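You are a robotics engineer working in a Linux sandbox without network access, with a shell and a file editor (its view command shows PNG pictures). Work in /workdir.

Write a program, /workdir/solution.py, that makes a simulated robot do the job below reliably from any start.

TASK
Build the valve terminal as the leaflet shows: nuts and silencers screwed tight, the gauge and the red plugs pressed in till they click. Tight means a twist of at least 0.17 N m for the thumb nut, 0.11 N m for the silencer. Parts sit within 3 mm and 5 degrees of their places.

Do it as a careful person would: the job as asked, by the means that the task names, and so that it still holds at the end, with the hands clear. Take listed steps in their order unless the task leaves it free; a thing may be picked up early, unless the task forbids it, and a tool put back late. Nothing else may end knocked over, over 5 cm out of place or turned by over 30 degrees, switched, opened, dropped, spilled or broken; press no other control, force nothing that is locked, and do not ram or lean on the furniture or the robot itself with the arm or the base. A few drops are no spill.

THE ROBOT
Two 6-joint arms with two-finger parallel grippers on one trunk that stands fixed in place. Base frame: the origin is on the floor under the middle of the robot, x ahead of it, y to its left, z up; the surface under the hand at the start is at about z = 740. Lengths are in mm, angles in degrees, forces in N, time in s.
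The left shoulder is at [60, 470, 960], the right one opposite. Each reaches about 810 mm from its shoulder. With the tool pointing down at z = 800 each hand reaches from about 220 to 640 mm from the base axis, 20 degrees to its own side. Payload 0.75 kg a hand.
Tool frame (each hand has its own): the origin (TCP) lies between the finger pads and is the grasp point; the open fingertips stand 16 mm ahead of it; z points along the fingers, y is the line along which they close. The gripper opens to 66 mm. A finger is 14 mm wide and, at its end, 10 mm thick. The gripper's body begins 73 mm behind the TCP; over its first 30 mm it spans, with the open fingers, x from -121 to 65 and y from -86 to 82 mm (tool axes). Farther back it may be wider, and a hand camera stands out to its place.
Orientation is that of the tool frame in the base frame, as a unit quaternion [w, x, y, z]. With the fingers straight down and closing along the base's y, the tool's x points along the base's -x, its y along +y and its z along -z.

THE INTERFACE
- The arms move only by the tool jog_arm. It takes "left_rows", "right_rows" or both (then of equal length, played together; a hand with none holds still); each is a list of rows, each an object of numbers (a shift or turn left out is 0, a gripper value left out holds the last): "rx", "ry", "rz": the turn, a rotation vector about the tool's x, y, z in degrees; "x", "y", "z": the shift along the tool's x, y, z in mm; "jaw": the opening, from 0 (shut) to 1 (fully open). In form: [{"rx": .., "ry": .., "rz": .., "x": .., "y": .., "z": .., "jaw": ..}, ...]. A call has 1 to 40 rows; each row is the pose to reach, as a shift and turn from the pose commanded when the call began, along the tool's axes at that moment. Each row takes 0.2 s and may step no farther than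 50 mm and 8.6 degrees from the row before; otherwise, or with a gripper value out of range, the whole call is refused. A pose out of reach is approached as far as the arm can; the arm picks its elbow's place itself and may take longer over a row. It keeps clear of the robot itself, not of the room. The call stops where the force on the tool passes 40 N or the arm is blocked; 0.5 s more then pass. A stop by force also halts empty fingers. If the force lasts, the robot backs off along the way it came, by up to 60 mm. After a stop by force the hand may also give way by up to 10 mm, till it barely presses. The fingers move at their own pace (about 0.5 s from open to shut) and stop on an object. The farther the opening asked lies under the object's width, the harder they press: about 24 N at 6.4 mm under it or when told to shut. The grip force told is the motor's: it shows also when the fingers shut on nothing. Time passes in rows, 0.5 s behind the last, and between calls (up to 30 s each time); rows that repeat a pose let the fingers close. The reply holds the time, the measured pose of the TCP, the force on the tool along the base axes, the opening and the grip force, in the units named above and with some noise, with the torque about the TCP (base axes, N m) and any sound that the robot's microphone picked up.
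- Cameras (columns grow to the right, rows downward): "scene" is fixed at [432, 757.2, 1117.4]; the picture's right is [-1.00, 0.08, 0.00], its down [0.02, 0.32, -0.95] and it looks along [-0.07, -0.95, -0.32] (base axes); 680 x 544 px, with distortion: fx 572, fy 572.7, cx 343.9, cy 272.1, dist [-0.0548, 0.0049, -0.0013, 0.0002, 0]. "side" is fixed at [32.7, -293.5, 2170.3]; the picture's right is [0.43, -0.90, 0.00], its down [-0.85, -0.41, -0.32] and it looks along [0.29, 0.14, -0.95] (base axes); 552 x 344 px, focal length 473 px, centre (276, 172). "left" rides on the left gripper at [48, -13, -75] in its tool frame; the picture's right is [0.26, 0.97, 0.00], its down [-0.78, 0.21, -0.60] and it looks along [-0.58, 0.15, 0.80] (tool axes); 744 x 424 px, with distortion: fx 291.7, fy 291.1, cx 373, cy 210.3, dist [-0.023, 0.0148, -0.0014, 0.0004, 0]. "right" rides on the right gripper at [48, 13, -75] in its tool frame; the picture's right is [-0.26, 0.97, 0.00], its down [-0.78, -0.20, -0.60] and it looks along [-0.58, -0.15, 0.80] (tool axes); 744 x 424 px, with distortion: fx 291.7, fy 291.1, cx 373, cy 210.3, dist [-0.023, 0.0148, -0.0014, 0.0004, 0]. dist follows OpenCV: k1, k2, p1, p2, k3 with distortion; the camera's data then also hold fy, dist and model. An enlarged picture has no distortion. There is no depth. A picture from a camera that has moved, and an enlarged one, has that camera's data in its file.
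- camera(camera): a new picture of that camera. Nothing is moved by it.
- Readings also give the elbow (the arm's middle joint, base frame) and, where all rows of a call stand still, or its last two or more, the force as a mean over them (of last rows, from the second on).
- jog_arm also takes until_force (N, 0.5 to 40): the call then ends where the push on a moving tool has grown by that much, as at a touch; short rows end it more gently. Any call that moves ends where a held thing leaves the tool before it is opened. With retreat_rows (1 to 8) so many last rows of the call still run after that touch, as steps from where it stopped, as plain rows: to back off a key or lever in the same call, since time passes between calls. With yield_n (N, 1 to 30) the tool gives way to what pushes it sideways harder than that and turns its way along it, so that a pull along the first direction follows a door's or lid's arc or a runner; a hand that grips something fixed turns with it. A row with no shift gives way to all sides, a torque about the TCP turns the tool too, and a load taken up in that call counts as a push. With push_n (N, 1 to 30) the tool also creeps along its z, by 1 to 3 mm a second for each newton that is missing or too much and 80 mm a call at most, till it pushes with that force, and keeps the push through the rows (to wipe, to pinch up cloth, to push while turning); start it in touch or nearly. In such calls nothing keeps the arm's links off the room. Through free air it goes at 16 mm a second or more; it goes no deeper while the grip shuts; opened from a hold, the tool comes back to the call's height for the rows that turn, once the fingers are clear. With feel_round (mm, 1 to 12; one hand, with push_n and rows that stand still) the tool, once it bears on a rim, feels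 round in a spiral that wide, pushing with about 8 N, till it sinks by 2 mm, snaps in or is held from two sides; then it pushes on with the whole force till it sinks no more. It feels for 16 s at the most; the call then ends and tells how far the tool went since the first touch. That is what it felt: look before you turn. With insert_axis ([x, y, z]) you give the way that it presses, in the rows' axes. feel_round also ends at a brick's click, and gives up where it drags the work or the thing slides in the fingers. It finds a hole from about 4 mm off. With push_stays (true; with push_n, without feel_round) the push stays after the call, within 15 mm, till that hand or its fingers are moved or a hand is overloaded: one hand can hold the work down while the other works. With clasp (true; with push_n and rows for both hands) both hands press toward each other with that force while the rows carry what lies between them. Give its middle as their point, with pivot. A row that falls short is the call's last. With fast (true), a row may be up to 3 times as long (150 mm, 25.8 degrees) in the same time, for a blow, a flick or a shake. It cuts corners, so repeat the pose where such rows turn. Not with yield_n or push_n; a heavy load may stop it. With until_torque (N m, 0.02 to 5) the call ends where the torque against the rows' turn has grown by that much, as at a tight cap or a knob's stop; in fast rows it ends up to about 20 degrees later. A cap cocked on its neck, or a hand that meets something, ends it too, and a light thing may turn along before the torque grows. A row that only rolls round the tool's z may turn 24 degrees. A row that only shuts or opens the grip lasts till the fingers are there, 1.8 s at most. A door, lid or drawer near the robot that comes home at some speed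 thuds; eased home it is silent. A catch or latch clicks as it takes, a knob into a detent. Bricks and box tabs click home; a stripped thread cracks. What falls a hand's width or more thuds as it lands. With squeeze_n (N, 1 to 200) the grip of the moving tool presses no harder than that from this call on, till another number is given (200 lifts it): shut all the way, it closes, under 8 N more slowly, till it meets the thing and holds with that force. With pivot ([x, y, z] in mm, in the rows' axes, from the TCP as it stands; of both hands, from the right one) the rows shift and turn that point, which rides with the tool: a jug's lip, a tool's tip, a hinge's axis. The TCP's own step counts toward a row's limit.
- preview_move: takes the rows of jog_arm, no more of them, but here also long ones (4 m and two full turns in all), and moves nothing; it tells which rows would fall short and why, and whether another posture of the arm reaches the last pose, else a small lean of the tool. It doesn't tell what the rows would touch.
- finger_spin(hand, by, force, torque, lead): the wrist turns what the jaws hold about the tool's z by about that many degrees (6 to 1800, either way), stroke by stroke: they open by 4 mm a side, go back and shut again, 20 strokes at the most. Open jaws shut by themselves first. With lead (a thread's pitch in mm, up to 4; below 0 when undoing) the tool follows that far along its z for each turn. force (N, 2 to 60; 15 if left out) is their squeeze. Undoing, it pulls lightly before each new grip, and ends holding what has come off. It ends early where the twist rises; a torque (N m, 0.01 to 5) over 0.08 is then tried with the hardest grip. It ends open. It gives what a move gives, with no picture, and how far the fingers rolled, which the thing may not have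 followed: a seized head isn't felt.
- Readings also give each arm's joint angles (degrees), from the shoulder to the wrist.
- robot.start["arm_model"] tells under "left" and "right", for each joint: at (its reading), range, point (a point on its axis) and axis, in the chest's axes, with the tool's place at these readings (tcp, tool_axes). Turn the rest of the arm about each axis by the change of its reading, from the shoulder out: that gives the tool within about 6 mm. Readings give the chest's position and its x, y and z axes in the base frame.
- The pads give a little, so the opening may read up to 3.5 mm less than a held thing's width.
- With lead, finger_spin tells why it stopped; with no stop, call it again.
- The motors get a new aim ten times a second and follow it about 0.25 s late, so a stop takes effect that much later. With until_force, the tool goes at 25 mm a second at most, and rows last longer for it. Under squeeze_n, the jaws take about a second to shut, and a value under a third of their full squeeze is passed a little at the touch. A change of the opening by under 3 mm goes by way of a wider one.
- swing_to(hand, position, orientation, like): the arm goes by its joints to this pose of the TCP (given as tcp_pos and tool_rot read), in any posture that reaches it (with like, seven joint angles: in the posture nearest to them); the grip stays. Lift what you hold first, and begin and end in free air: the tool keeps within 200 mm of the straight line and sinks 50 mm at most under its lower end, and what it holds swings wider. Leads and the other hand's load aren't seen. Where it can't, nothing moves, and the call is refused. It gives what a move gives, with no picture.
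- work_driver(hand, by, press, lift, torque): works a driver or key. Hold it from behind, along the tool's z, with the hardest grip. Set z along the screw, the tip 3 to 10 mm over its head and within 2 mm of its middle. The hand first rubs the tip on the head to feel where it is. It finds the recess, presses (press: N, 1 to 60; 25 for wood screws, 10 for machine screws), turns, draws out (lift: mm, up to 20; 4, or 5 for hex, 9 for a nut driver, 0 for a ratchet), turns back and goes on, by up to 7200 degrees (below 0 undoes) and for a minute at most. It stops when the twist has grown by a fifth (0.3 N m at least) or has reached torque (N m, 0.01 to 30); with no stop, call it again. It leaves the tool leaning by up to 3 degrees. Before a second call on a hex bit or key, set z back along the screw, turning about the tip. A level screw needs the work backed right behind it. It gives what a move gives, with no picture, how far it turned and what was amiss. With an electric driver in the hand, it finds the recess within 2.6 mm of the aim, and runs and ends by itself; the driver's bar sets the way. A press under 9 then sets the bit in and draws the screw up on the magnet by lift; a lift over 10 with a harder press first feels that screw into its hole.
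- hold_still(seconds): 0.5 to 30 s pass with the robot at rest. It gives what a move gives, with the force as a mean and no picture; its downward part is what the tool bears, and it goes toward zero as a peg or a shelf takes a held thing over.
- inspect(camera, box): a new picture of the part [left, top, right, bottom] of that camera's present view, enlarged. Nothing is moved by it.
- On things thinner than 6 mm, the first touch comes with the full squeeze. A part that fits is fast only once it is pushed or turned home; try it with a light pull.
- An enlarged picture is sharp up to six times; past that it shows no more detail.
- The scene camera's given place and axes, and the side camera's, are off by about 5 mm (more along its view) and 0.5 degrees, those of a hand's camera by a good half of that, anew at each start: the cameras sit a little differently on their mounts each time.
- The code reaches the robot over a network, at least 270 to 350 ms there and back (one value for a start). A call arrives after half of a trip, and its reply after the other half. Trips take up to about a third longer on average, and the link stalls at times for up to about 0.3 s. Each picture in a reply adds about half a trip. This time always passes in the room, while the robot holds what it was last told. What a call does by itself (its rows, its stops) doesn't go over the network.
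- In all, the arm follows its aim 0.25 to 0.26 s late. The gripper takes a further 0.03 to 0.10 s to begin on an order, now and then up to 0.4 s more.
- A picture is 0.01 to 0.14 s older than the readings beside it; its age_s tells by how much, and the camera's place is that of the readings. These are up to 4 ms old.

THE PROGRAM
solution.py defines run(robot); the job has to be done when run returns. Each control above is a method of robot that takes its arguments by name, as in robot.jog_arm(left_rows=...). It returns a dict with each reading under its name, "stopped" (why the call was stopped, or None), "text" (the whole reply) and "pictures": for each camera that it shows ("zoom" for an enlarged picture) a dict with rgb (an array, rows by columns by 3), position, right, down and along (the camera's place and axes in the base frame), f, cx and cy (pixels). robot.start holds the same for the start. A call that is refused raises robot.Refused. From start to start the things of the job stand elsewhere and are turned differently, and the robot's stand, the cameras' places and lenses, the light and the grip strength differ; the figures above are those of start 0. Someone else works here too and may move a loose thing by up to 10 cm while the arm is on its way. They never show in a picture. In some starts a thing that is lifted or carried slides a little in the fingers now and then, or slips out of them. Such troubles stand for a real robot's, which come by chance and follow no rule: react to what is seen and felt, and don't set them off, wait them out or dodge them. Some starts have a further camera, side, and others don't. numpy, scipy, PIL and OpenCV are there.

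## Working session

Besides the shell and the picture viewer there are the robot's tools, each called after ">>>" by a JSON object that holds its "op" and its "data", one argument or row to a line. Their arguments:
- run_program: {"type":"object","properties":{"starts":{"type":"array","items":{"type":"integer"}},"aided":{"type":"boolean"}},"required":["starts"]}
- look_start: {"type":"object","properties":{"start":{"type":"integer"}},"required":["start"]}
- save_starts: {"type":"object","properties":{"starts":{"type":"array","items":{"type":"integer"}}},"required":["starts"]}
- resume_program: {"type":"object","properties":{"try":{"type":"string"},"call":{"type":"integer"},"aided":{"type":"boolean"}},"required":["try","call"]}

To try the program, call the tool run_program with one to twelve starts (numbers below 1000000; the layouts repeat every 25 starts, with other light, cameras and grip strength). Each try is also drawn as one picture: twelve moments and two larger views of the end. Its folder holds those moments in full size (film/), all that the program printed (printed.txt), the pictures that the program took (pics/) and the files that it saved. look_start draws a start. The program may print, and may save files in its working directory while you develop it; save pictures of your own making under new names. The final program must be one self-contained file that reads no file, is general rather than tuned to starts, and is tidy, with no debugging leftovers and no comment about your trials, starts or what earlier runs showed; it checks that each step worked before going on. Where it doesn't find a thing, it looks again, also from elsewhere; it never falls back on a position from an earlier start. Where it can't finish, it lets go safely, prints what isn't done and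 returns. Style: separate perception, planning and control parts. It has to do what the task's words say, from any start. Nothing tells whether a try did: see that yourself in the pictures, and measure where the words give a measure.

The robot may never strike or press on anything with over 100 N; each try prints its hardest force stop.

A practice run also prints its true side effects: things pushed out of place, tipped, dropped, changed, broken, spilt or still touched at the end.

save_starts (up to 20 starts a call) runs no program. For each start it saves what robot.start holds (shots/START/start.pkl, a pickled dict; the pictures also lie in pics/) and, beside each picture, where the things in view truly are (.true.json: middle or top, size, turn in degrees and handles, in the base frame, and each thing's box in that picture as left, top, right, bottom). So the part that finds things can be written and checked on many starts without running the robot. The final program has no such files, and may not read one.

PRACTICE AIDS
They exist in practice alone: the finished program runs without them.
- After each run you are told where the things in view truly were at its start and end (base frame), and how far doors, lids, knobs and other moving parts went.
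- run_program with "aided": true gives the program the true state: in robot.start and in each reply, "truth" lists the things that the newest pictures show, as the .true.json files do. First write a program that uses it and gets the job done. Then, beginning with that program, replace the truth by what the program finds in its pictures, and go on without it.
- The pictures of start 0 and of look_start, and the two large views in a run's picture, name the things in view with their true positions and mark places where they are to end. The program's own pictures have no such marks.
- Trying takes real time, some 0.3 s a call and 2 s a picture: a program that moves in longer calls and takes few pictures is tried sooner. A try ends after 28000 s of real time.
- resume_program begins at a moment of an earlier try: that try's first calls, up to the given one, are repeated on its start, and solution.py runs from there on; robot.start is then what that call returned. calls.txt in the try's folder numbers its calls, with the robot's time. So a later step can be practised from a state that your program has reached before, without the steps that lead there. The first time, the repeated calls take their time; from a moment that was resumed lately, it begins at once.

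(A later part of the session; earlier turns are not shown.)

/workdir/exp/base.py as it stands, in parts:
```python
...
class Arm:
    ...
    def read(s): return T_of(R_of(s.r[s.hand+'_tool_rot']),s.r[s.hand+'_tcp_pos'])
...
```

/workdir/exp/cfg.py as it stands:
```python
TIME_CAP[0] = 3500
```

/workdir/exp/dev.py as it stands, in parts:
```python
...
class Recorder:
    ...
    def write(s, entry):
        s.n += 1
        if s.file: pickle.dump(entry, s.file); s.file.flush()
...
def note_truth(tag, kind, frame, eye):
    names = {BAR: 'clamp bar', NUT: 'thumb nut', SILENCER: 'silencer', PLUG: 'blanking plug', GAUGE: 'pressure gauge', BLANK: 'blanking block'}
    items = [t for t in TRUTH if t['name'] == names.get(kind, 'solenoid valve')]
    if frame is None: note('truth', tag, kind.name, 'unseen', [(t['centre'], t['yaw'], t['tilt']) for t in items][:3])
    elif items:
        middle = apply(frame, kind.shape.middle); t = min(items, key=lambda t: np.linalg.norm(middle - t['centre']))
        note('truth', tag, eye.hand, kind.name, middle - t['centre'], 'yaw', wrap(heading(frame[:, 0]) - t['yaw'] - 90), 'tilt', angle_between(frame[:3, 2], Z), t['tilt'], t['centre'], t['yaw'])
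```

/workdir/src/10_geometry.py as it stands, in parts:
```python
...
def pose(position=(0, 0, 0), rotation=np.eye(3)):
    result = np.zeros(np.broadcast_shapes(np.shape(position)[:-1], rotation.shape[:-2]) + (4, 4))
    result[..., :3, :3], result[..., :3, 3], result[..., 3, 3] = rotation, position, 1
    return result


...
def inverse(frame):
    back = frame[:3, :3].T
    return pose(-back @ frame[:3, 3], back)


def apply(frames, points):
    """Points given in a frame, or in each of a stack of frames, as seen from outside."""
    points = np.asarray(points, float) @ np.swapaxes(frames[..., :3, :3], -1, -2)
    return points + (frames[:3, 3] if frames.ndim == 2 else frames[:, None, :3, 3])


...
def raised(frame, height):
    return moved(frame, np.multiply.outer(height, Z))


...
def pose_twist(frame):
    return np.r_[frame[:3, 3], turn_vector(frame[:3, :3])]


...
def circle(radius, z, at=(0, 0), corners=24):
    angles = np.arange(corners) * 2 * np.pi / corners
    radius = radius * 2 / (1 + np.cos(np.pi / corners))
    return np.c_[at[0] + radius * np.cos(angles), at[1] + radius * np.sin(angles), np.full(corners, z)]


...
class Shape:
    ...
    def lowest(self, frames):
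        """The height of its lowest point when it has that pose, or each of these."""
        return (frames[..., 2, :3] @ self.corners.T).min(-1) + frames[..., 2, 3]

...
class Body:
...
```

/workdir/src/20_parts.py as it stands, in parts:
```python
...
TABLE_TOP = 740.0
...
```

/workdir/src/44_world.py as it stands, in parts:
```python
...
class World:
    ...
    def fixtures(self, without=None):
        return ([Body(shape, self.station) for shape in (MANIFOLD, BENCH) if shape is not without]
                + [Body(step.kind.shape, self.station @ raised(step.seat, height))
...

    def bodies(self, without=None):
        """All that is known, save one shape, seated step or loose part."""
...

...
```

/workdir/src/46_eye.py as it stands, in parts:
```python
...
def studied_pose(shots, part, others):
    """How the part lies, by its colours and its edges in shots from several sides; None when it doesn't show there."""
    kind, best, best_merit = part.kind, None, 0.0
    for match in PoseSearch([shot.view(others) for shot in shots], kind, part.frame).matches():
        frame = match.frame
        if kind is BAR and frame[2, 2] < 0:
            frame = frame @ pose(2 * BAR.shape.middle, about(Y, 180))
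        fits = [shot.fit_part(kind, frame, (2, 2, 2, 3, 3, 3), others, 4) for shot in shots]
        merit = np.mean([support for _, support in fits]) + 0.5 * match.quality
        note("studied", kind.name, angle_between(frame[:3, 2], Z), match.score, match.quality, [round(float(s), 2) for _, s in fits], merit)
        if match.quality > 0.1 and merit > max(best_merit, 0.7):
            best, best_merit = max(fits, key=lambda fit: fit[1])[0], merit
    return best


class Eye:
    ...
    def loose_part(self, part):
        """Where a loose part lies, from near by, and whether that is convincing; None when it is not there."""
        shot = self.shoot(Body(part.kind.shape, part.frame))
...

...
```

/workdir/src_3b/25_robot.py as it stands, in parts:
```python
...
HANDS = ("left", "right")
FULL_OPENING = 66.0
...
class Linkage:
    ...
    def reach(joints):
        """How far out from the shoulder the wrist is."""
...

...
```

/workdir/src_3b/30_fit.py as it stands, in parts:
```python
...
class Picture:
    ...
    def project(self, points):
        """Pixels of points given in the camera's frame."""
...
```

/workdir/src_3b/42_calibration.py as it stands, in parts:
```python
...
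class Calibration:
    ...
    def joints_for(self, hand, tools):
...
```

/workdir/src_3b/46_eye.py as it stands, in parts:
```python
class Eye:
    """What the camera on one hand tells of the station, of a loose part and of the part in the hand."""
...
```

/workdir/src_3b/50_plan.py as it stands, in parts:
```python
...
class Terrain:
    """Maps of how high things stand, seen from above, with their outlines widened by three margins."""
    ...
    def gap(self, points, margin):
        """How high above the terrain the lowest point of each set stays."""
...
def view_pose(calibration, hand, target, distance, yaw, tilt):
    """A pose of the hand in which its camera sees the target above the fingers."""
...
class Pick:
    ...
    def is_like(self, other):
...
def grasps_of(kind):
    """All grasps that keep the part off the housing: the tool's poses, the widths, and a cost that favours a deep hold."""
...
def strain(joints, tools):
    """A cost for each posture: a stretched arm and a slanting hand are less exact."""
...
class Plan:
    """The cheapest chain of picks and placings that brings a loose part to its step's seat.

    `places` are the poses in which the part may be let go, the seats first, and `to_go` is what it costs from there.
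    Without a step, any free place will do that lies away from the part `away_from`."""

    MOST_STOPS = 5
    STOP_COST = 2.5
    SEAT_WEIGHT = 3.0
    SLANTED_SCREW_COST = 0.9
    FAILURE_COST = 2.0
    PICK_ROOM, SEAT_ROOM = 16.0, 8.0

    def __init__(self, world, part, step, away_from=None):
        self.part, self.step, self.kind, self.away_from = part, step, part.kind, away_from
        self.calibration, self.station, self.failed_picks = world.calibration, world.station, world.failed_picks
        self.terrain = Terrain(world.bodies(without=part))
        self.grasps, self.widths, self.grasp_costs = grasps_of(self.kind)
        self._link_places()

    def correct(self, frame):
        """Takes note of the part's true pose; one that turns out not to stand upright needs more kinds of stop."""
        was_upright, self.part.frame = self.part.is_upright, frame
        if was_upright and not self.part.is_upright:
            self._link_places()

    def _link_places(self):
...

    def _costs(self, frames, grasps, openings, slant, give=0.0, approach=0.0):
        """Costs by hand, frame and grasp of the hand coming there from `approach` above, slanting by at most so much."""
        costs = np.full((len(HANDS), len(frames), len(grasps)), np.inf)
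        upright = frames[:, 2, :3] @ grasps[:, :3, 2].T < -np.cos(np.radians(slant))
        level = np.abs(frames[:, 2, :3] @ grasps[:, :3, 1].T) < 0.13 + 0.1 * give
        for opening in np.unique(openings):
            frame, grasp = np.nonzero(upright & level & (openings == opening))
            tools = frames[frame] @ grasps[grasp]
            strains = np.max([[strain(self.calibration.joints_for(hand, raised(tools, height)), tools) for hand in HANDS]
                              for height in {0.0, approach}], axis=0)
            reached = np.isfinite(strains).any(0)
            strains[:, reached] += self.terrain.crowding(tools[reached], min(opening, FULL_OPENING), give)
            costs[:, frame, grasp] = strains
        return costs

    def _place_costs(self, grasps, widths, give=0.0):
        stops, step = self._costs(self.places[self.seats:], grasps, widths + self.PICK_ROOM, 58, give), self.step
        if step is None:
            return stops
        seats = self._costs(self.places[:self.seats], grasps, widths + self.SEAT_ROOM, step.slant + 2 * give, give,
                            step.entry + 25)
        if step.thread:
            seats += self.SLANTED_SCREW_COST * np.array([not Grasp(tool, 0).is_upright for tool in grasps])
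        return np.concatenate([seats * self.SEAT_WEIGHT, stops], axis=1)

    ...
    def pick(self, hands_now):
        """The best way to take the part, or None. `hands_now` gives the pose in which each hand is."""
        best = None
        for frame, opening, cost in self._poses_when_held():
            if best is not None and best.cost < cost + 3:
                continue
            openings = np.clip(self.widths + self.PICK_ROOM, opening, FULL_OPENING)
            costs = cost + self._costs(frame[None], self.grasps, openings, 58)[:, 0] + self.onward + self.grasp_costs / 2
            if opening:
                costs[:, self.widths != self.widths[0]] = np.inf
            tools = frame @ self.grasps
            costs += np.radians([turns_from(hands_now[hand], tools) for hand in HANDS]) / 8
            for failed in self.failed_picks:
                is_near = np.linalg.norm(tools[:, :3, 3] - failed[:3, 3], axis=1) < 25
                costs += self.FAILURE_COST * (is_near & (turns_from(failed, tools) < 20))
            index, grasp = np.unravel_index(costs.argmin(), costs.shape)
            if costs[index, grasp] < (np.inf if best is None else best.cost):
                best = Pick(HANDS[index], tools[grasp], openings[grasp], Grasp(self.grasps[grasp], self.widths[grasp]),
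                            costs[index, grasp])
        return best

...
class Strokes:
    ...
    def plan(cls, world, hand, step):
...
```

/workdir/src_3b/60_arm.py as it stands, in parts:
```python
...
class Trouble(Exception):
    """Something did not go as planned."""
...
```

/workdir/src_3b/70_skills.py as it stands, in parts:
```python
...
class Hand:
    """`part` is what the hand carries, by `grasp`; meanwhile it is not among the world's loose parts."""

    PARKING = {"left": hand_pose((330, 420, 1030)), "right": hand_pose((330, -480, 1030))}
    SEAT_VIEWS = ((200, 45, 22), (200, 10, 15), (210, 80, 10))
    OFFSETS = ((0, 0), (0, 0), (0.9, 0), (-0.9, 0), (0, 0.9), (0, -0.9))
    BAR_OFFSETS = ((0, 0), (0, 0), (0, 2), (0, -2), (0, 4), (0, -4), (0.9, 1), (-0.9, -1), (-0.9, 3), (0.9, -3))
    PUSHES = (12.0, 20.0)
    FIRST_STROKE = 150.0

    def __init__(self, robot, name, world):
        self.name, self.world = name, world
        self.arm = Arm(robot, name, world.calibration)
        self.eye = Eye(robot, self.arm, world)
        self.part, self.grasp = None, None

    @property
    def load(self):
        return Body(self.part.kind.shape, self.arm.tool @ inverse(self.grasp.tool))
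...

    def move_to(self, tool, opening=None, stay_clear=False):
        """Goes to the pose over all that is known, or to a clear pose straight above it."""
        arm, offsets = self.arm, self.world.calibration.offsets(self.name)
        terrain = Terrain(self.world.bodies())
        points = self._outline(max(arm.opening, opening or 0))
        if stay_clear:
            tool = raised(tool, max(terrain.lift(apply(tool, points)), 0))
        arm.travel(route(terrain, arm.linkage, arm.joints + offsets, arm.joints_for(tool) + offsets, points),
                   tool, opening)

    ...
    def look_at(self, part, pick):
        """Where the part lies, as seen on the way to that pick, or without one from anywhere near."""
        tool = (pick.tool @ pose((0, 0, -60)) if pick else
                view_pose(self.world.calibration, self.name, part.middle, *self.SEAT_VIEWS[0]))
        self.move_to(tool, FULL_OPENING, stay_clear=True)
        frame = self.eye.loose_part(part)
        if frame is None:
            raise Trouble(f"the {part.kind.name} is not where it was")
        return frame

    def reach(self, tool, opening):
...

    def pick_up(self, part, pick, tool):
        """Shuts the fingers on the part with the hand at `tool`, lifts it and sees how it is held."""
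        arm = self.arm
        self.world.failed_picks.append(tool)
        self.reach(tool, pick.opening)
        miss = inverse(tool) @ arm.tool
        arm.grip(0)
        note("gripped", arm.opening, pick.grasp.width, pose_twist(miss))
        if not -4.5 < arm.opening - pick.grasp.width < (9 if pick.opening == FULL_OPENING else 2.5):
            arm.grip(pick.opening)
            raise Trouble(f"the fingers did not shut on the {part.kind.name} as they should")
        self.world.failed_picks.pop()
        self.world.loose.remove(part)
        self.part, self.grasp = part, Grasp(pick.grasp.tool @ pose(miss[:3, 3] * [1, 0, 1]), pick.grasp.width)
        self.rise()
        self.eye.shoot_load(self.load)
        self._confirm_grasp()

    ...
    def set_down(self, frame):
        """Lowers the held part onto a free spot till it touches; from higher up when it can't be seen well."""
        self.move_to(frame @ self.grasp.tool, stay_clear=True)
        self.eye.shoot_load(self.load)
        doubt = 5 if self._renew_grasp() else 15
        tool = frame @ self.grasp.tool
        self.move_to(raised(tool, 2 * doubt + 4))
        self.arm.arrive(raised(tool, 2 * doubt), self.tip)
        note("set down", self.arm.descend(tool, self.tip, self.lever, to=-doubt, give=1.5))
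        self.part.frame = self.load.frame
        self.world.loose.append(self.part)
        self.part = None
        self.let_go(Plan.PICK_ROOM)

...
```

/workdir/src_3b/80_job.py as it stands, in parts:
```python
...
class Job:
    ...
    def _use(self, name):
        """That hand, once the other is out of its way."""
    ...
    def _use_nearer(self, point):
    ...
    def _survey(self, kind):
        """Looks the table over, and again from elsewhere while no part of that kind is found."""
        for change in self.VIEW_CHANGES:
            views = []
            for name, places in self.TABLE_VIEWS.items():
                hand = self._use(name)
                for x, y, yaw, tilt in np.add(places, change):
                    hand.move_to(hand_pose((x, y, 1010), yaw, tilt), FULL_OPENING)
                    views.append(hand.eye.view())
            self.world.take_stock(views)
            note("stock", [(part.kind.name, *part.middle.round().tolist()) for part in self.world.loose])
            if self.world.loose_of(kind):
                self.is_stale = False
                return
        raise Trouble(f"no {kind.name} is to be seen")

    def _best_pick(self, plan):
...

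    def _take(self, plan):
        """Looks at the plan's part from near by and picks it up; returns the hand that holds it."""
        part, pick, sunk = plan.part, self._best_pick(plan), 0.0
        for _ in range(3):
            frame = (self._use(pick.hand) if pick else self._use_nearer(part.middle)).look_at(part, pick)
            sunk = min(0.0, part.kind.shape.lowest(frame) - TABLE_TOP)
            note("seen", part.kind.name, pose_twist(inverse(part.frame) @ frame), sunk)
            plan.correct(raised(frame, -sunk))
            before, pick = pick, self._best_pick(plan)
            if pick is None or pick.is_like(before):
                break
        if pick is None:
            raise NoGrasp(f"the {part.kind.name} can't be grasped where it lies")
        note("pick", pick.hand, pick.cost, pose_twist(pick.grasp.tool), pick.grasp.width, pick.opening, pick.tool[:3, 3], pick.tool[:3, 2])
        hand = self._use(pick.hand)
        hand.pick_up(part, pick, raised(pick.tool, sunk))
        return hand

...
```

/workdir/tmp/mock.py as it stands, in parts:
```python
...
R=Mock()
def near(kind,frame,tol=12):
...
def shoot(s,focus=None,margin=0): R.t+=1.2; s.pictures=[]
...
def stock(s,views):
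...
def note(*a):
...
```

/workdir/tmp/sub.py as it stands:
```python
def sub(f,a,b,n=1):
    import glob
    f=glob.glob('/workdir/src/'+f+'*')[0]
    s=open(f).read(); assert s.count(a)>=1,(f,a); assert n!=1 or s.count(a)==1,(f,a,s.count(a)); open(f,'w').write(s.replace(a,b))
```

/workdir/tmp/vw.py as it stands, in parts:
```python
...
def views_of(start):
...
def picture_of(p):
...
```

```bash
cd /workdir && cat > tmp/h7.py <<'E'
exec(open('/workdir/tmp/vw.py').read())
ims = []
for s, name, x in ((130, 'pressure gauge', 275), (143, 'thumb nut', 262)):
    for v in views_of(s):
        if v['tag'] != 'survey' and v['tag']['name'] == name and v['tag']['centre'][0] == x:
            p = picture_of(v['pics'][0]); im = p.rgb[:, :, ::-1].copy()
            q = p.project(apply(inverse(v['camera']), np.array(v['tag']['centre'])))
            cv2.circle(im, tuple(q.round().astype(int)), 20, (0, 255, 255), 1); print(s, q, v['tool'][:3, 3], v['tool'][:3, 2])
            ims.append(cv2.resize(im, (496, 283)))
cv2.imwrite('tmp/m.png', np.vstack([np.hstack(ims[:3]), np.hstack(ims[3:6])]))
E
./py tmp/h7.py; grep -A3 TROUBLE runs/029_start130/notes.txt runs/029_start143/notes.txt | grep TROUBLE | cut -c1-220;  grep -h TROUBLE runs/029_*/notes.txt | cut -d']' -f2 | cut -c1-150 | sort | uniq -c; cat runs/029_start139/printed.txt
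```

```text
130 [367.52  93.05] [ 292.78 -402.26  843.45] [-0.15 -0.08 -0.98]
130 [371.22  90.73] [ 276.44 -440.06  841.18] [ 0.    0.37 -0.93]
130 [372.47  97.86] [ 247.98 -398.7   840.27] [ 0.32 -0.19 -0.93]
143 [374.02 100.3 ] [ 283.79 -477.56  835.79] [-0.15 -0.09 -0.98]
143 [368.02  98.85] [ 262.44 -510.38  837.99] [ 0.    0.37 -0.93]
143 [377.75  96.25] [ 238.05 -479.11  837.76] [ 0.32 -0.19 -0.93]
runs/029_start130/notes.txt:[110 270] TROUBLE the left arm did not get where it should (stopped in row 10 (left hand): the held thing left the tool; the commanded pose is now the measured one)
runs/029_start130/notes.txt:[234 511] TROUBLE the right fingers met something on their way down
runs/029_start130/notes.txt:[314 676] TROUBLE the right arm did not get where it should (it fell short)
runs/029_start143/notes.txt:[58 173] TROUBLE the left arm did not get where it should (stopped in row 8 (left hand): the held thing left the tool; the commanded pose is now the measured one)
runs/029_start143/notes.txt:[316 656] TROUBLE the right arm did not get where it should (stopped in row 34 (right hand): the force on the tool passed its limit at 40 N (the readings are from after the stop); the commande
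runs/029_start143/notes.txt:[339 705] TROUBLE the right arm did not get where it should (it fell short)
      1  TROUBLE the blanking block is not where it was
      1  TROUBLE the clamp bar can't be grasped where it lies
      3  TROUBLE the gauge is not where it was
      1  TROUBLE the left arm did not get where it should (it fell short)
      1  TROUBLE the left arm did not get where it should (stopped in row 10 (left hand): the held thing left the tool; the commanded pose is now the measured
      2  TROUBLE the left arm did not get where it should (stopped in row 8 (left hand): the held thing left the tool; the commanded pose is now the measured 
      1  TROUBLE the left fingers met something on their way down
      4  TROUBLE the right arm did not get where it should (it fell short)
      1  TROUBLE the right arm did not get where it should (stopped in row 34 (right hand): the force on the tool passed its limit at 40 N (the readings are f
      1  TROUBLE the right arm did not get where it should (stopped in row 37 (right hand): the arm was blocked (hand on something outside); the commanded pos
      1  TROUBLE the right arm did not get where it should (stopped in row 5 (right hand): the force on the tool passed its limit at 43 N (the readings are fr
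      4  TROUBLE the right fingers met something on their way down
      1  TROUBLE the thumb nut is not where it was
^^^^^^^^^^^^^^^^^^^^^^^^^^^^^^
  File "solution.py", line 1818, in _settle
    raise Trouble(f"the {self.hand} arm did not get where it should ({stopped or 'it fell short'})")
<run_path>.Trouble: the left arm did not get where it should (stopped in row 3 (right hand): the force on the tool passed its limit at 42 N (the readings are from after the stop); the commanded pose is now the measured one)
```

View /workdir/tmp/m.png

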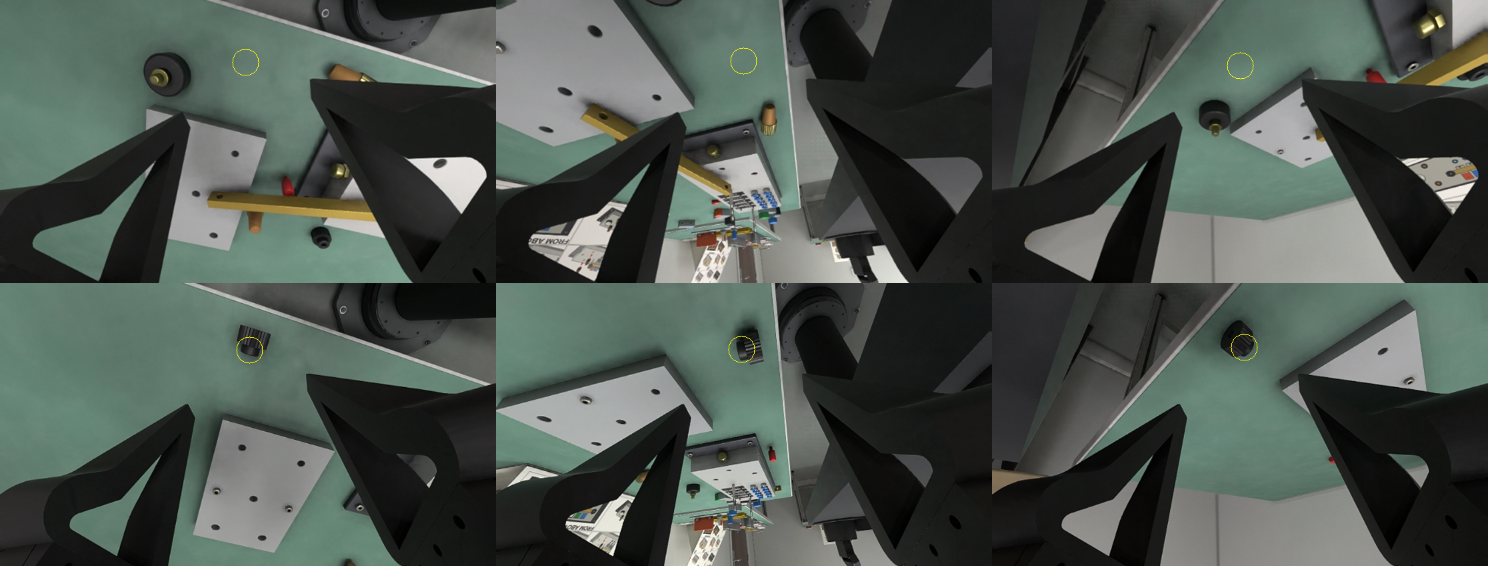

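```bash
cd /workdir && for r in runs/029_*; do grep -B3 "TROUBLE the .* arm did not" $r/notes.txt | grep -v "held thing left" | sed "s/^/${r#runs/029_start} /" | cut -c1-330; done | grep -v "fit \|^[0-9]* --" | head -70; tail -25 runs/029_start139/notes.txt | cut -c1-260 | grep -v "^ "
```

```text
125 [114 256] lowered [ 1.21 -0.93  1.81 -0.28  0.39  0.06]
125 [115 258] gripped 53.2 54 [ 2.04  0.97  0.71 -0.18 -0.4   0.22]
125 [307 613] DROPPED red plug [ 426.24 -581.53  799.83]
125 [327 662] THING blanking plug [-199.0, -750.0, 6.0] 90
125 [334 686] TEXT jog_arm stopped in row 5 (right hand): the force on the tool passed its limit at 43 N (the readings are from after the stop); the commanded pose is now the measured one
125 [335 687] TROUBLE the right arm did not get where it should (stopped in row 5 (right hand): the force on the tool passed its limit at 43 N (the readings are from after the stop); the commanded pose is now the measured one)
125 [360 748] THING silencer [519.0, -323.0, 750.0] 90
125 [372 775] THING thumb nut [200.0, -258.0, 9.0] 180
125 [375 785] TEXT jog_arm right hand out of reach, approached as far as the arm can: row 11 (row 11: the arm would meet the robot's body; short by 4.0 mm and 4.0 degrees)
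125 [376 786] TROUBLE the right arm did not get where it should (it fell short)
125 [410 870] THING solenoid valve [321.0, 118.0, 759.0] 152
125 [422 893] THING solenoid valve [-234.0, 560.0, 11.0] 90
125 [424 912] TEXT jog_arm left hand out of reach, approached as far as the arm can: row 38 (row 38: the arm would meet the robot's body; short by 11.0 mm and 3.0 degrees)
125 [425 913] TROUBLE the left arm did not get where it should (it fell short)
128 [365 814] THING thumb nut [533.0, -64.0, 749.0] 180
128 [377 835] THING blanking plug [414.0, -6.0, 6.0] 90
128 [383 869] TEXT jog_arm stopped in row 37 (right hand): the arm was blocked (hand on something outside); the commanded pose is now the measured one
128 [384 870] TROUBLE the right arm did not get where it should (stopped in row 37 (right hand): the arm was blocked (hand on something outside); the commanded pose is now the measured one)
130 [107 263] truth held left blanking block [-0.78  0.23  4.31] yaw 1.53 tilt 0.32 0 [535.0, 245.0, 812.0] -44.0
130 [107 263] held [-0.53 -0.19  0.57  0.28 -0.48 -0.4 ]
130 [283 598] DROPPED red plug [ 413.85 -116.38  774.35]
130 [303 650] THING pressure gauge [275.0, -413.0, 757.0] 180
130 [313 674] TEXT jog_arm right hand out of reach, approached as far as the arm can: row 15 (row 15: the arm would meet the robot's body; short by 2.0 mm and 4.0 degrees)
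130 [314 676] TROUBLE the right arm did not get where it should (it fell short)
137 [391 826] THING pressure gauge [489.0, -115.0, 758.0] 90
137 [403 849] THING solenoid valve [168.0, -45.0, 45.0] 4
137 [412 886] TEXT jog_arm right hand out of reach, approached as far as the arm can: row 23 (row 23: the arm would meet the robot's body; short by 0.0 mm and 7.0 degrees)
137 [413 887] TROUBLE the right arm did not get where it should (it fell short)
143 [55 168] lowered [ 1.22 -1.    0.19  0.17  0.01 -0.38]
143 [56 169] gripped 53.4 54 [ 0.63  1.45  0.19  0.16  0.06 -0.38]
143 [294 593] DROPPED red plug [ 535.4  -543.01  799.56]
143 [314 646] THING thumb nut [816.0, -1270.0, 13.0] 90
143 [315 655] TEXT jog_arm stopped in row 34 (right hand): the force on the tool passed its limit at 40 N (the readings are from after the stop); the commanded pose is now the measured one
143 [316 656] TROUBLE the right arm did not get where it should (stopped in row 34 (right hand): the force on the tool passed its limit at 40 N (the readings are from after the stop); the commanded pose is now the measured one)
143 [328 677] THING thumb nut [262.0, -486.0, 753.0] 90
143 [338 705] TEXT jog_arm right hand out of reach, approached as far as the arm can: row 12 (row 12: the arm would meet the robot's body; short by 6.0 mm and 5.0 degrees)
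143 [339 705] REFUSED swing_to it found no way there; nothing moved
143 [339 705] TROUBLE the right arm did not get where it should (it fell short)
<run_path>.Trouble: the left arm did not get where it should (stopped in row 3 (right hand): the force on the tool passed its limit at 42 N (the readings are from after the stop); the commanded pose is now the measured one)

[199 429] CPU 69.59
```

```bash
cd /workdir && grep -v "^ \|fit " runs/029_start139/notes.txt | tail -24 | cut -c1-300; grep -B8 "fingers met" runs/029_*/notes.txt | grep "pick\|fingers met\|seen" | cut -c6-260
```

```text
[173 381] steer [ 2.23 -1.34  2.42 -0.17 -0.51 -0.4 ]
[174 382] steer [ 0.26  0.24 -0.12 -0.11  0.18 -0.17]
[175 384] lowered [ 0.07  0.44 -0.02 -0.08  0.29 -0.29]
[176 385] gripped 23.6 24.4 [-0.04 -0.44 -0.01 -0.21 -0.27 -0.24]
[180 389] truth held left thumb nut [ 0.28 -5.49  1.28] yaw -65.92 tilt 1.03 0 [574.0, 198.0, 807.0] -23.0
[180 389] held [-0.48  0.74 -0.02  0.16 -0.8  -0.47]
[185 400] DROPPED thumb nut [403.91 104.89 783.64]
[190 415] truth loose right thumb nut [-2.06 -3.16  2.35] yaw 163.2 tilt 0.12 0 [330.0, -331.0, 749.0] 107.0
[190 415] seen thumb nut [-0.82 -0.7   2.04  0.04  0.11  0.2 ] 0.0
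[190 415] pick right 0.01 [ -0.    0.   19.2   0.  180.    0. ] 24.4 40.4 [ 327.96 -334.16  761.42] [-0.  0. -1.]
[194 423] arrive [-1.77 -1.   -0.53  0.02  0.22 -0.03] [ 0.09  0.07 -0.31 -0.21  0.05  0.24] [ 0.26  0.01 -0.39 -0.43  0.33  0.04]
[195 424] steer [ 0.01  0.22 -2.45 -0.18  0.17  0.26]
[196 425] steer [-0.29 -0.16 -6.4  -0.55  0.25  0.25]
[196 425] TROUBLE the right fingers met something on their way down
[198 428] TEXT jog_arm stopped in row 3 (right hand): the force on the tool passed its limit at 42 N (the readings are from after the stop); the commanded pose is now the measured one
[199 429] Traceback (most recent call last):
<run_path>.Trouble: the right fingers met something on their way down

During handling of the above exception, another exception occurred:

Traceback (most recent call last):
<run_path>.Trouble: the left arm did not get where it should (stopped in row 3 (right hand): the force on the tool passed its limit at 42 N (the readings are from after the stop); the commanded pose is now the measured one)

[199 429] CPU 69.59
029_start126/notes.txt-[261 512] pick right 0.02 [ -0.     0.    23.6   23.49 178.46  -0.  ] 19.6 35.6 [ 504.24 -245.98  763.61] [ 0.  0. -1.]
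029_start126/notes.txt:[271 525] TROUBLE the right fingers met something on their way down
029_start130/notes.txt-[228 499] seen silencer [ 1.03  0.52 -0.31  0.08 -0.14 -0.53] -0.26
029_start130/notes.txt-[228 499] pick right 0.33 [  -0.     -0.86   23.54 -123.4   123.4     8.09] 19.6 35.6 [ 429.74 -360.93  763.56] [ 0.    0.13 -0.99]
029_start130/notes.txt:[234 511] TROUBLE the right fingers met something on their way down
029_start132/notes.txt-[119 281] seen orange valve [-1.1  -0.4  -0.    0.11 -0.02  0.1 ] -0.28
029_start132/notes.txt-[119 281] pick left 0.03 [ -0.    0.   28.6   0.  180.    0. ] 22 38.0 [393.99 175.4  768.63] [ 0. -0. -1.]
029_start132/notes.txt:[128 293] TROUBLE the left fingers met something on their way down
029_start133/notes.txt-[92 240] seen blanking block [-2.13  7.71 -0.72  0.14 -0.2   5.31] -0.9
029_start133/notes.txt-[92 240] pick right 1.31 [   3.3    -0.     27.72 -173.87    0.     46.59] 22 38.0 [521.29 -13.43 767.85] [ 0.42  0.27 -0.87]
029_start133/notes.txt:[98 251] TROUBLE the right fingers met something on their way down
029_start139/notes.txt-[190 415] seen thumb nut [-0.82 -0.7   2.04  0.04  0.11  0.2 ] 0.0
029_start139/notes.txt-[190 415] pick right 0.01 [ -0.    0.   19.2   0.  180.    0. ] 24.4 40.4 [ 327.96 -334.16  761.42] [-0.  0. -1.]
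029_start139/notes.txt:[196 425] TROUBLE the right fingers met something on their way down
029_start139/notes.txt-  File "solution.py", line 2069, in pick_up
029_start139/notes.txt-    self.reach(tool, pick.opening)
029_start139/notes.txt:    raise Trouble(f"the {self.name} fingers met something on their way down")
029_start139/notes.txt:<run_path>.Trouble: the right fingers met something on their way down
```

```bash
cd /workdir && cat > tmp/ed2.py <<'E'
import sys; sys.path.insert(0, '/workdir/tmp')
from sub import sub
sub('46', '''    """How the part lies, by its colours and its edges in shots from several sides; None when it doesn't show there."""
    kind, best, best_merit = part.kind, None, 0.0
''', '''    """How the part lies, by its colours and its edges in shots from several sides; None when it doesn't show there.

    A pose in which it would hover over all other things counts for less."""
    kind, terrain, best, best_merit = part.kind, Terrain(others), None, 0.7
''')
sub('46', '''        merit = np.mean([support for _, support in fits]) + 0.5 * match.quality
''', '''        hovering = np.median([terrain.gap(apply(frame, kind.shape.corners), Terrain.TIGHT) for frame, _ in fits])
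        merit = np.mean([support for _, support in fits]) + 0.5 * match.quality - 0.025 * max(hovering - 2, 0)
''')
sub('46', "if match.quality > 0.1 and merit > max(best_merit, 0.7):", "if match.quality > 0.1 and merit > best_merit:")
sub('50', '''    `places` are the poses in which the part may be let go, the seats first, and `to_go` is what it costs from there.
    Without a step, any free place will do that lies away from the part `away_from`."""''', '''    `places` are the poses in which the part may be let go, the seats first, and `to_go` is what it costs from there.
    Without a step, any free place will do that lies away from the part `away_from`.
    `sunk` is how far below the mat the part seems to lie, by the error of the hand that has looked at it."""''')
sub('50', '''        self.grasps, self.widths, self.grasp_costs = grasps_of(self.kind)
        self._link_places()
''', '''        self.grasps, self.widths, self.grasp_costs = grasps_of(self.kind)
        self.sunk = 0.0
        self._link_places()
''')
sub('50', '''        """Takes note of the part's true pose; one that turns out not to stand upright needs more kinds of stop."""
        was_upright, self.part.frame = self.part.is_upright, frame
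        if was_upright and not self.part.is_upright:
            self._link_places()
''', '''        """Takes note of the pose in which the part is seen; one that has tipped further needs other kinds of stop."""
        has_tipped = frame[2, 2] < self.part.frame[2, 2] - 0.1
        self.sunk = max(0.0, TABLE_TOP - self.kind.shape.lowest(frame))
        self.part.frame = raised(frame, self.sunk)
        if has_tipped:
            self._link_places()
''')
sub('50', '''    def _costs(self, frames, grasps, openings, slant, give=0.0, approach=0.0):
        """Costs by hand, frame and grasp of the hand coming there from `approach` above, slanting by at most so much."""
        costs = np.full((len(HANDS), len(frames), len(grasps)), np.inf)
        upright = frames[:, 2, :3] @ grasps[:, :3, 2].T < -np.cos(np.radians(slant))
        level = np.abs(frames[:, 2, :3] @ grasps[:, :3, 1].T) < 0.13 + 0.1 * give
        for opening in np.unique(openings):
            frame, grasp = np.nonzero(upright & level & (openings == opening))''', '''    def _costs(self, frames, grasps, openings, slant, skew, give=0.0, approach=0.0):
        """Costs by hand, frame and grasp of the hand coming there from `approach` above.

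        It may slant by so much, and the line along which it closes may be off level by `skew`."""
        costs = np.full((len(HANDS), len(frames), len(grasps)), np.inf)
        upright = frames[:, 2, :3] @ grasps[:, :3, 2].T < -np.cos(np.radians(slant))
        skews = np.degrees(np.abs(frames[:, 2, :3] @ grasps[:, :3, 1].T))
        for opening in np.unique(openings):
            frame, grasp = np.nonzero(upright & (skews < skew) & (openings == opening))''')
sub('50', "            costs[:, frame, grasp] = strains\n", "            costs[:, frame, grasp] = strains + (skews[frame, grasp] / 15) ** 2\n")
sub('50', '''        stops, step = self._costs(self.places[self.seats:], grasps, widths + self.PICK_ROOM, 58, give), self.step
''', '''        step, skew = self.step, 7.5 + 6 * give
        stops = self._costs(self.places[self.seats:], grasps, widths + self.PICK_ROOM, self.MOST_SLANT, skew, give)
''')
sub('50', '''step.slant + 2 * give, give,
                            step.entry + 25)''', '''step.slant + 2 * give, skew,
                            give, step.entry + 25)''')
sub('50', '''            costs = cost + self._costs(frame[None], self.grasps, openings, 58)[:, 0] + self.onward + self.grasp_costs / 2
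''', '''            costs = self._costs(frame[None], self.grasps, openings, self.MOST_SLANT, 20)[:, 0]
            costs += cost + self.onward + self.grasp_costs / 2
''')
sub('50', '''            tools = frame @ self.grasps
''', '''            tools = raised(frame, -self.sunk) @ self.grasps
''')
sub('50', '''    MOST_STOPS = 5
''', '''    MOST_STOPS = 5
    MOST_SLANT = 58.0
''')
sub('70', '''    OFFSETS = ((0, 0), (0, 0), (0.9''', '''    STUDY_VIEWS = ((90, 22), (30, 25), (-30, 22), (30, -10), (-40, -10), (100, -10), (30, 5), (150, 15), (-80, 10))
    OFFSETS = ((0, 0), (0, 0), (0.9''')
sub('70', '''    def move_to(self, tool, opening=None, stay_clear=False):''', '''    def _can_reach(self, tool):
        joints = self.arm.joints_for(tool)
        return np.isfinite(strain(joints, tool)) and self.arm.linkage.reach(joints) > self.LEAST_REACH

    def move_to(self, tool, opening=None, stay_clear=False):''')
sub('70', "    FIRST_STROKE = 150.0\n", "    FIRST_STROKE = 150.0\n    LEAST_REACH = 170.0\n")
sub('70', '''        """Where the part lies, as seen on the way to that pick, or without one from anywhere near."""
        tool = (pick.tool @ pose((0, 0, -60)) if pick else
                view_pose(self.world.calibration, self.name, part.middle, *self.SEAT_VIEWS[0]))
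        self.move_to(tool, FULL_OPENING, stay_clear=True)
        frame = self.eye.loose_part(part)
        if frame is None:
            raise Trouble(f"the {part.kind.name} is not where it was")
        return frame
''', '''        """Where the part lies (or None) and whether that is convincing, as seen on the way to that pick."""
        self.move_to(pick.tool @ pose((0, 0, -60)), FULL_OPENING, stay_clear=True)
        return self.eye.loose_part(part)

    def study(self, part):
        """Where and how the part lies, as seen from several sides."""
        world, shape, shots = self.world, part.kind.shape, []
        tools = [view_pose(world.calibration, self.name, part.middle, 145 + shape.radius, *view)
                 for view in self.STUDY_VIEWS]
        for tool in [tool for tool in tools if self._can_reach(tool)][:4]:
            self.move_to(tool, FULL_OPENING, stay_clear=True)
            shots.append(self.eye.shoot(Body(shape, part.frame), margin=25))
        frame = studied_pose(shots, part, world.bodies(without=part)) if shots else None
        note_truth("study", part.kind, frame, self.eye)
        if frame is None:
            world.loose.remove(part)
            world.mirages.append(part)
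            raise Trouble(f"the {part.kind.name} is not where it was")
        part.may_have_tumbled = False
        return frame
''')
sub('70', '''    def pick_up(self, part, pick, tool):
        """Shuts the fingers on the part with the hand at `tool`, lifts it and sees how it is held."""
        arm = self.arm
        self.world.failed_picks.append(tool)
''', '''    def pick_up(self, part, pick):
        """Shuts the fingers on the part, lifts it and sees how it is held."""
        arm, tool = self.arm, pick.tool
        self.world.failed_picks.append(tool)
        part.may_have_tumbled = True
''')
sub('70', '''        self.part.frame = self.load.frame
        self.world.loose.append(self.part)''', '''        self.part.frame, self.part.may_have_tumbled = self.load.frame, doubt > 5
        self.world.loose.append(self.part)''')
sub('80', '''    def _take(self, plan):
        """Looks at the plan's part from near by and picks it up; returns the hand that holds it."""
        part, pick, sunk = plan.part, self._best_pick(plan), 0.0
        for _ in range(3):
            frame = (self._use(pick.hand) if pick else self._use_nearer(part.middle)).look_at(part, pick)
            sunk = min(0.0, part.kind.shape.lowest(frame) - TABLE_TOP)
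            note("seen", part.kind.name, pose_twist(inverse(part.frame) @ frame), sunk)
            plan.correct(raised(frame, -sunk))
            before, pick = pick, self._best_pick(plan)
            if pick is None or pick.is_like(before):
                break
        if pick is None:
''', '''    def _settle_on_pick(self, plan):
        """Looks at the plan's part till it is clear how that lies; returns the best way to take it, or None."""
        part, pick, is_studied = plan.part, self._best_pick(plan), False
        for _ in range(4):
            if not is_studied and (pick is None or part.may_have_tumbled):
                plan.correct(self._use_nearer(part.middle).study(part))
                pick, is_studied = self._best_pick(plan), True
            if pick is None:
                break
            frame, is_convincing = self._use(pick.hand).look_at(part, pick)
            part.may_have_tumbled = not (is_convincing or is_studied)
            if frame is not None and not part.may_have_tumbled:
                note("seen", part.kind.name, pose_twist(inverse(part.frame) @ frame))
                plan.correct(frame)
            before, pick = pick, self._best_pick(plan)
            if before.is_like(pick) and not part.may_have_tumbled:
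                break
        return pick

    def _take(self, plan):
        """Picks the plan's part up; returns the hand that holds it."""
        part, pick = plan.part, self._settle_on_pick(plan)
        if pick is None:
''')
sub('80', "hand.pick_up(part, pick, raised(pick.tool, sunk))", "hand.pick_up(part, pick)")
sub('80', "views.append(hand.eye.view())", "views.append(hand.eye.shoot().view(self.world.fixtures()))")
E
./py tmp/ed2.py; ./mk exp/cfg.py; cat tmp/mock.py
```

```text
import sys,glob
argv=sys.argv; __name__='x'
exec(open('tmp/plan.py').read().replace("src/[1-5]*.py","src/[1-8]*.py"))
K,PF=int(argv[1]),float(argv[2]); rng=np.random.default_rng(K)
TW=world(K); ST0=TW.station
class Mock:
    Refused=ValueError
    def __init__(s):
        s.start=S; s.L=TW.calibration.linkages; s.t=0
        s.q={h:np.delete(S[h+'_joint angles'],2) for h in HANDS}; s.aim={h:s.q[h].copy() for h in HANDS}
        s.w={h:66. for h in HANDS}; s.held={h:None for h in HANDS}; s.shut={h:False for h in HANDS}; s.fixed={}; s.tq=0; s.heard=None
    def tool(s,h): return s.L[h].forward(s.q[h])
    def seat_of(s,p):
        for st in STEPS:
            if st.kind is p.kind and np.hypot(*(inverse(ST0@st.seat)@p.frame)[:2,3])<2.5: return st
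    def go(s,h,aim):
        s.aim[h]=aim; a=Arm.__new__(Arm); a.linkage=s.L[h]
        q=np.clip(s.q[h],aim+a._lag(1,aim),aim+a._lag(-1,aim))+rng.normal(0,.02,6); old=s.q[h]; s.q[h]=q; s.tq=0.06
        if s.held[h]:
            p,g=s.held[h]; fr=s.tool(h)@g; st=s.seat_of(p)
            if p in s.fixed:
                s.fixed[p]-=(q[5]-old[5])*s.L[h].sense[5]/360
                if s.fixed[p]<0: s.fixed[p]=0; s.tq=0.33
                p.frame=raised(ST0@st.seat,s.fixed[p]); return
            floor=(ST0@st.seat)[2,3]+st.start_height if st else 740; low=apply(fr,p.kind.shape.corners)[:,2].min()
            if low<floor:
                s.q[h]=s.L[h].backward(raised(s.tool(h),floor-low),q); fr=s.tool(h)@g
                if st and st.thread: s.fixed[p]=st.thread.length
            p.frame=fr
    def reply(s,stopped=None):
        r={'stopped':stopped,'time':s.t,'text':'','heard':s.heard}; s.heard=None
        for h in HANDS:
            T=s.tool(h); r.update({h+'_tcp_pos':T[:3,3],h+'_tool_rot':quaternion(T[:3,:3]),h+'_joint angles':np.insert(s.q[h],2,0),h+'_gripper_width':s.w[h],h+'_finger_force':24*s.shut[h],h+'_wrist_torque':[0,0,s.tq]})
        return r
    def swing_to(s,hand,position,orientation,like):
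        aim=np.delete(like,2); s.t+=1.2+np.abs(aim-s.aim[hand]).max()/60; s.go(hand,aim); return s.reply()
    def drop(s,h):
        p=s.held[h][0]; s.held[h]=None; st=s.seat_of(p)
        if p in s.fixed: return
        if st and p.frame[2,3]<(ST0@st.seat)[2,3]+st.entry: 
            p.frame=raised(ST0@st.seat,st.start_height)
            if st.thread: s.fixed[p]=st.thread.length
        elif apply(p.frame,p.kind.shape.corners)[:,2].min()>743: p.frame=pose((rng.uniform(300,520),rng.uniform(150,230),740))
    def jog_arm(s,until_torque=None,push_n=None,feel_round=None,insert_axis=None,**kw):
        (key,rows),=kw.items(); h=key[:-5]; assert 1<=len(rows)<=40,len(rows); T=s.L[h].forward(s.aim[h]); last=np.zeros(6); s.t+=.85
        if feel_round:
            s.t+=6; p=s.held[h][0]; st=s.seat_of(p)
            if st:
                s.go(h,s.L[h].backward(raised(T,-20),s.aim[h])); s.aim[h]=s.q[h]
                if st.fixing=='press': s.heard='snap'
            return s.reply('it sank' if st else None)
        for row in rows:
            tw=np.array([row.get(k,0) for k in ('x','y','z','rx','ry','rz')]); s.t+=.2
            pure=not tw[:5].any()
            if pure: assert abs(tw[5]-last[5])<=24
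            else:
                d=pose_twist(inverse(twist_pose(last))@twist_pose(tw)); assert np.linalg.norm(d[:3])<=50 and np.linalg.norm(d[3:])<=8.6,d
            last=tw; s.go(h,s.L[h].backward(T@twist_pose(tw),s.aim[h]))
            if 'jaw' in row:
                s.shut[h]=row['jaw']==0
                if row['jaw']>0:
                    s.w[h]=66*row['jaw']
                    if s.held[h]: s.drop(h)
                else:
                    s.w[h]=0
                    for p in TW.loose:
                        g=inverse(s.tool(h))@p.frame; c=apply(g,p.kind.shape.corners)
                        if np.linalg.norm(apply(g,p.kind.shape.middle))<32:
                            s.w[h]=min((pi.width for pi in p.kind.pinches),key=lambda w:abs(w-np.ptp(c[:,1])))-.8; s.held[h]=(p,g); break
            if until_torque and s.tq>.2: s.aim[h]=s.q[h]; return s.reply('the torque grew by the amount asked')
        if s.held[h] and s.held[h][0] not in s.fixed and rng.random()<PF/3:
            s.drop(h); s.w[h]=0; s.aim[h]=s.q[h]; return s.reply('the held thing left the tool')
        return s.reply()
R=Mock()
def near(kind,frame,tol=12):
    if rng.random()<PF: return None
    ps=[p for p in TW.loose if p.kind is kind and np.linalg.norm(apply(p.frame,kind.shape.middle)-apply(frame,kind.shape.middle))<tol]
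    if not ps: return None
    f=ps[0].frame
    if kind.alike!=360:
        f=max((f@yawed(y) for y in range(0,360,kind.alike or 1)),key=lambda x:x[:3,0]@frame[:3,0])
    return f
def shoot(s,focus=None,margin=0): R.t+=1.2; s.pictures=[]
def station(s,held=()):
    s.calibration.AHEAD=ST0; s.calibration.sightings.append((s.hand,)); return ST0
Eye.shoot=shoot; Eye.view=shoot; Eye.station=station
Eye._fit_part=lambda s,kind,tries,*a,**k: near(kind,tries[0][0][0])
def stock(s,views):
    s.leaflet=TW.leaflet; s.loose=[Part(p.kind,p.frame) for p in TW.loose if R.seat_of(p) not in s.seated]
World.take_stock=stock
_n=note
def note(*a):
    CLOCK[1]=R.t; _n(*a)
    if a[0] in argv[3].split(','): print(NOTES[-1],end='',flush=True)
job(R); print(R.t,R.fixed.values())
```

```bash
cd /workdir && ./py - <<'E'
s = open('tmp/mock.py').read()
a = s.index("def shoot(s,focus"); b = s.index("def stock(s,views)")
s = s[:a] + '''class FakeShot:
    camera = np.eye(4)
    def view(s, bodies): return None
    def find_part(s, kind, guess, *a, **k):
        f = near(kind, guess); return f, 0.0 if f is None else 0.9
def shoot(s,focus=None,margin=0):
    R.t+=1.2; s.shot=FakeShot(); s.shot.camera=s.calibration.camera(s.hand,s.arm.joints); return s.shot
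def station(s,held=()):
    s.calibration.AHEAD=ST0; s.calibration.sightings.append((s.hand,)); return ST0
Eye.shoot=shoot; Eye.station=station
def studied_pose(shots, part, others): return near(part.kind, part.frame, 25)
''' + s[b:]
open('tmp/mock.py', 'w').write(s)
E
cat tmp/detall.sh; (timeout 560 ./py tmp/mock.py 2 0.06 "TROUBLE,DONE" > tmp/a.txt 2>&1 &  timeout 560 ./py tmp/mock.py 13 0.03 "TROUBLE,DONE" > tmp/b.txt 2>&1; wait); cut -c1-150 tmp/a.txt | grep -v ^Trouble | tail -32;  cut -c1-150 tmp/b.txt | grep -v ^Trouble | tail -22
```

```text
cd /workdir; export OMP_NUM_THREADS=1 OPENBLAS_NUM_THREADS=1
R=($(cd runs; ls -d ${@:-017_start* 019_start*})); n=$((${#R[@]}/2))
./py tmp/det.py ${R[@]:0:$n} > tmp/d1.txt 2>&1 &
./py tmp/det.py ${R[@]:$n} > tmp/d2.txt 2>&1; wait; cat tmp/d1.txt tmp/d2.txt | cut -c1-330
[0 146] TROUBLE the blue valve on place 1 the blue valve does not show in the fingers
[0 278] DONE the blue valve on place 1
[0 303] TROUBLE the green valve on place 2 the left arm did not get where it should (the held thing left the tool)
[0 430] TROUBLE the green valve on place 2 the left arm did not get where it should (the held thing left the tool)
[0 517] TROUBLE the green valve on place 2 the green valve does not show in the fingers
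[0 720] TROUBLE the green valve on place 2 the left arm did not get where it should (the held thing left the tool)
[0 877] TROUBLE the green valve on place 2 the left arm did not get where it should (the held thing left the tool)
[0 997] DONE the green valve on place 2
[0 1156] DONE the blue valve on place 4
[0 1278] DONE the orange valve on place 5
[0 1349] DONE the blanking block on place 3
[0 1484] DONE the clamp bar over the studs
[0 1611] DONE the thumb nut on the left stud
[0 1656] TROUBLE the thumb nut on the right stud the right arm did not get where it should (the held thing left the tool)
[0 1797] TROUBLE the thumb nut on the right stud the right arm did not get where it should (the held thing left the tool)
[0 2027] DONE the thumb nut on the right stud
[0 2512] DONE the silencer in the far exhaust
[0 2812] DONE the silencer in the near exhaust
[0 2976] DONE the gauge in its port
[0 3039] DONE the red plug in the far port of the blanked place
[0 3156] DONE the red plug in the near port of the blanked place
The valve terminal is built.
3170.4680528090753 dict_values([np.float64(0.00014546867750284934), np.float64(5.494408318919378e-05), 0, np.float64(3.8974773023762545e-05)])
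[0 180] DONE the blue valve on place 1
[0 306] DONE the green valve on place 2
[0 437] DONE the blue valve on place 4
[0 564] DONE the orange valve on place 5
[0 736] DONE the blanking block on place 3
[0 775] TROUBLE the clamp bar over the studs the clamp bar does not show in the fingers
[0 922] DONE the clamp bar over the studs
[0 975] DONE the thumb nut on the left stud
[0 1082] DONE the thumb nut on the right stud
[0 1512] DONE the silencer in the far exhaust
[0 1787] DONE the silencer in the near exhaust
[0 1956] DONE the gauge in its port
[0 2023] DONE the red plug in the far port of the blanked place
[0 2157] TROUBLE the red plug in the near port of the blanked place the red plug does not show in the fingers
[0 2313] DONE the red plug in the near port of the blanked place
The valve terminal is built.
2327.5083243717513 dict_values([0, np.float64(7.21730375300162e-05), np.float64(0.000118948541988178), np.float64(4.155731304180676e-05)])
```

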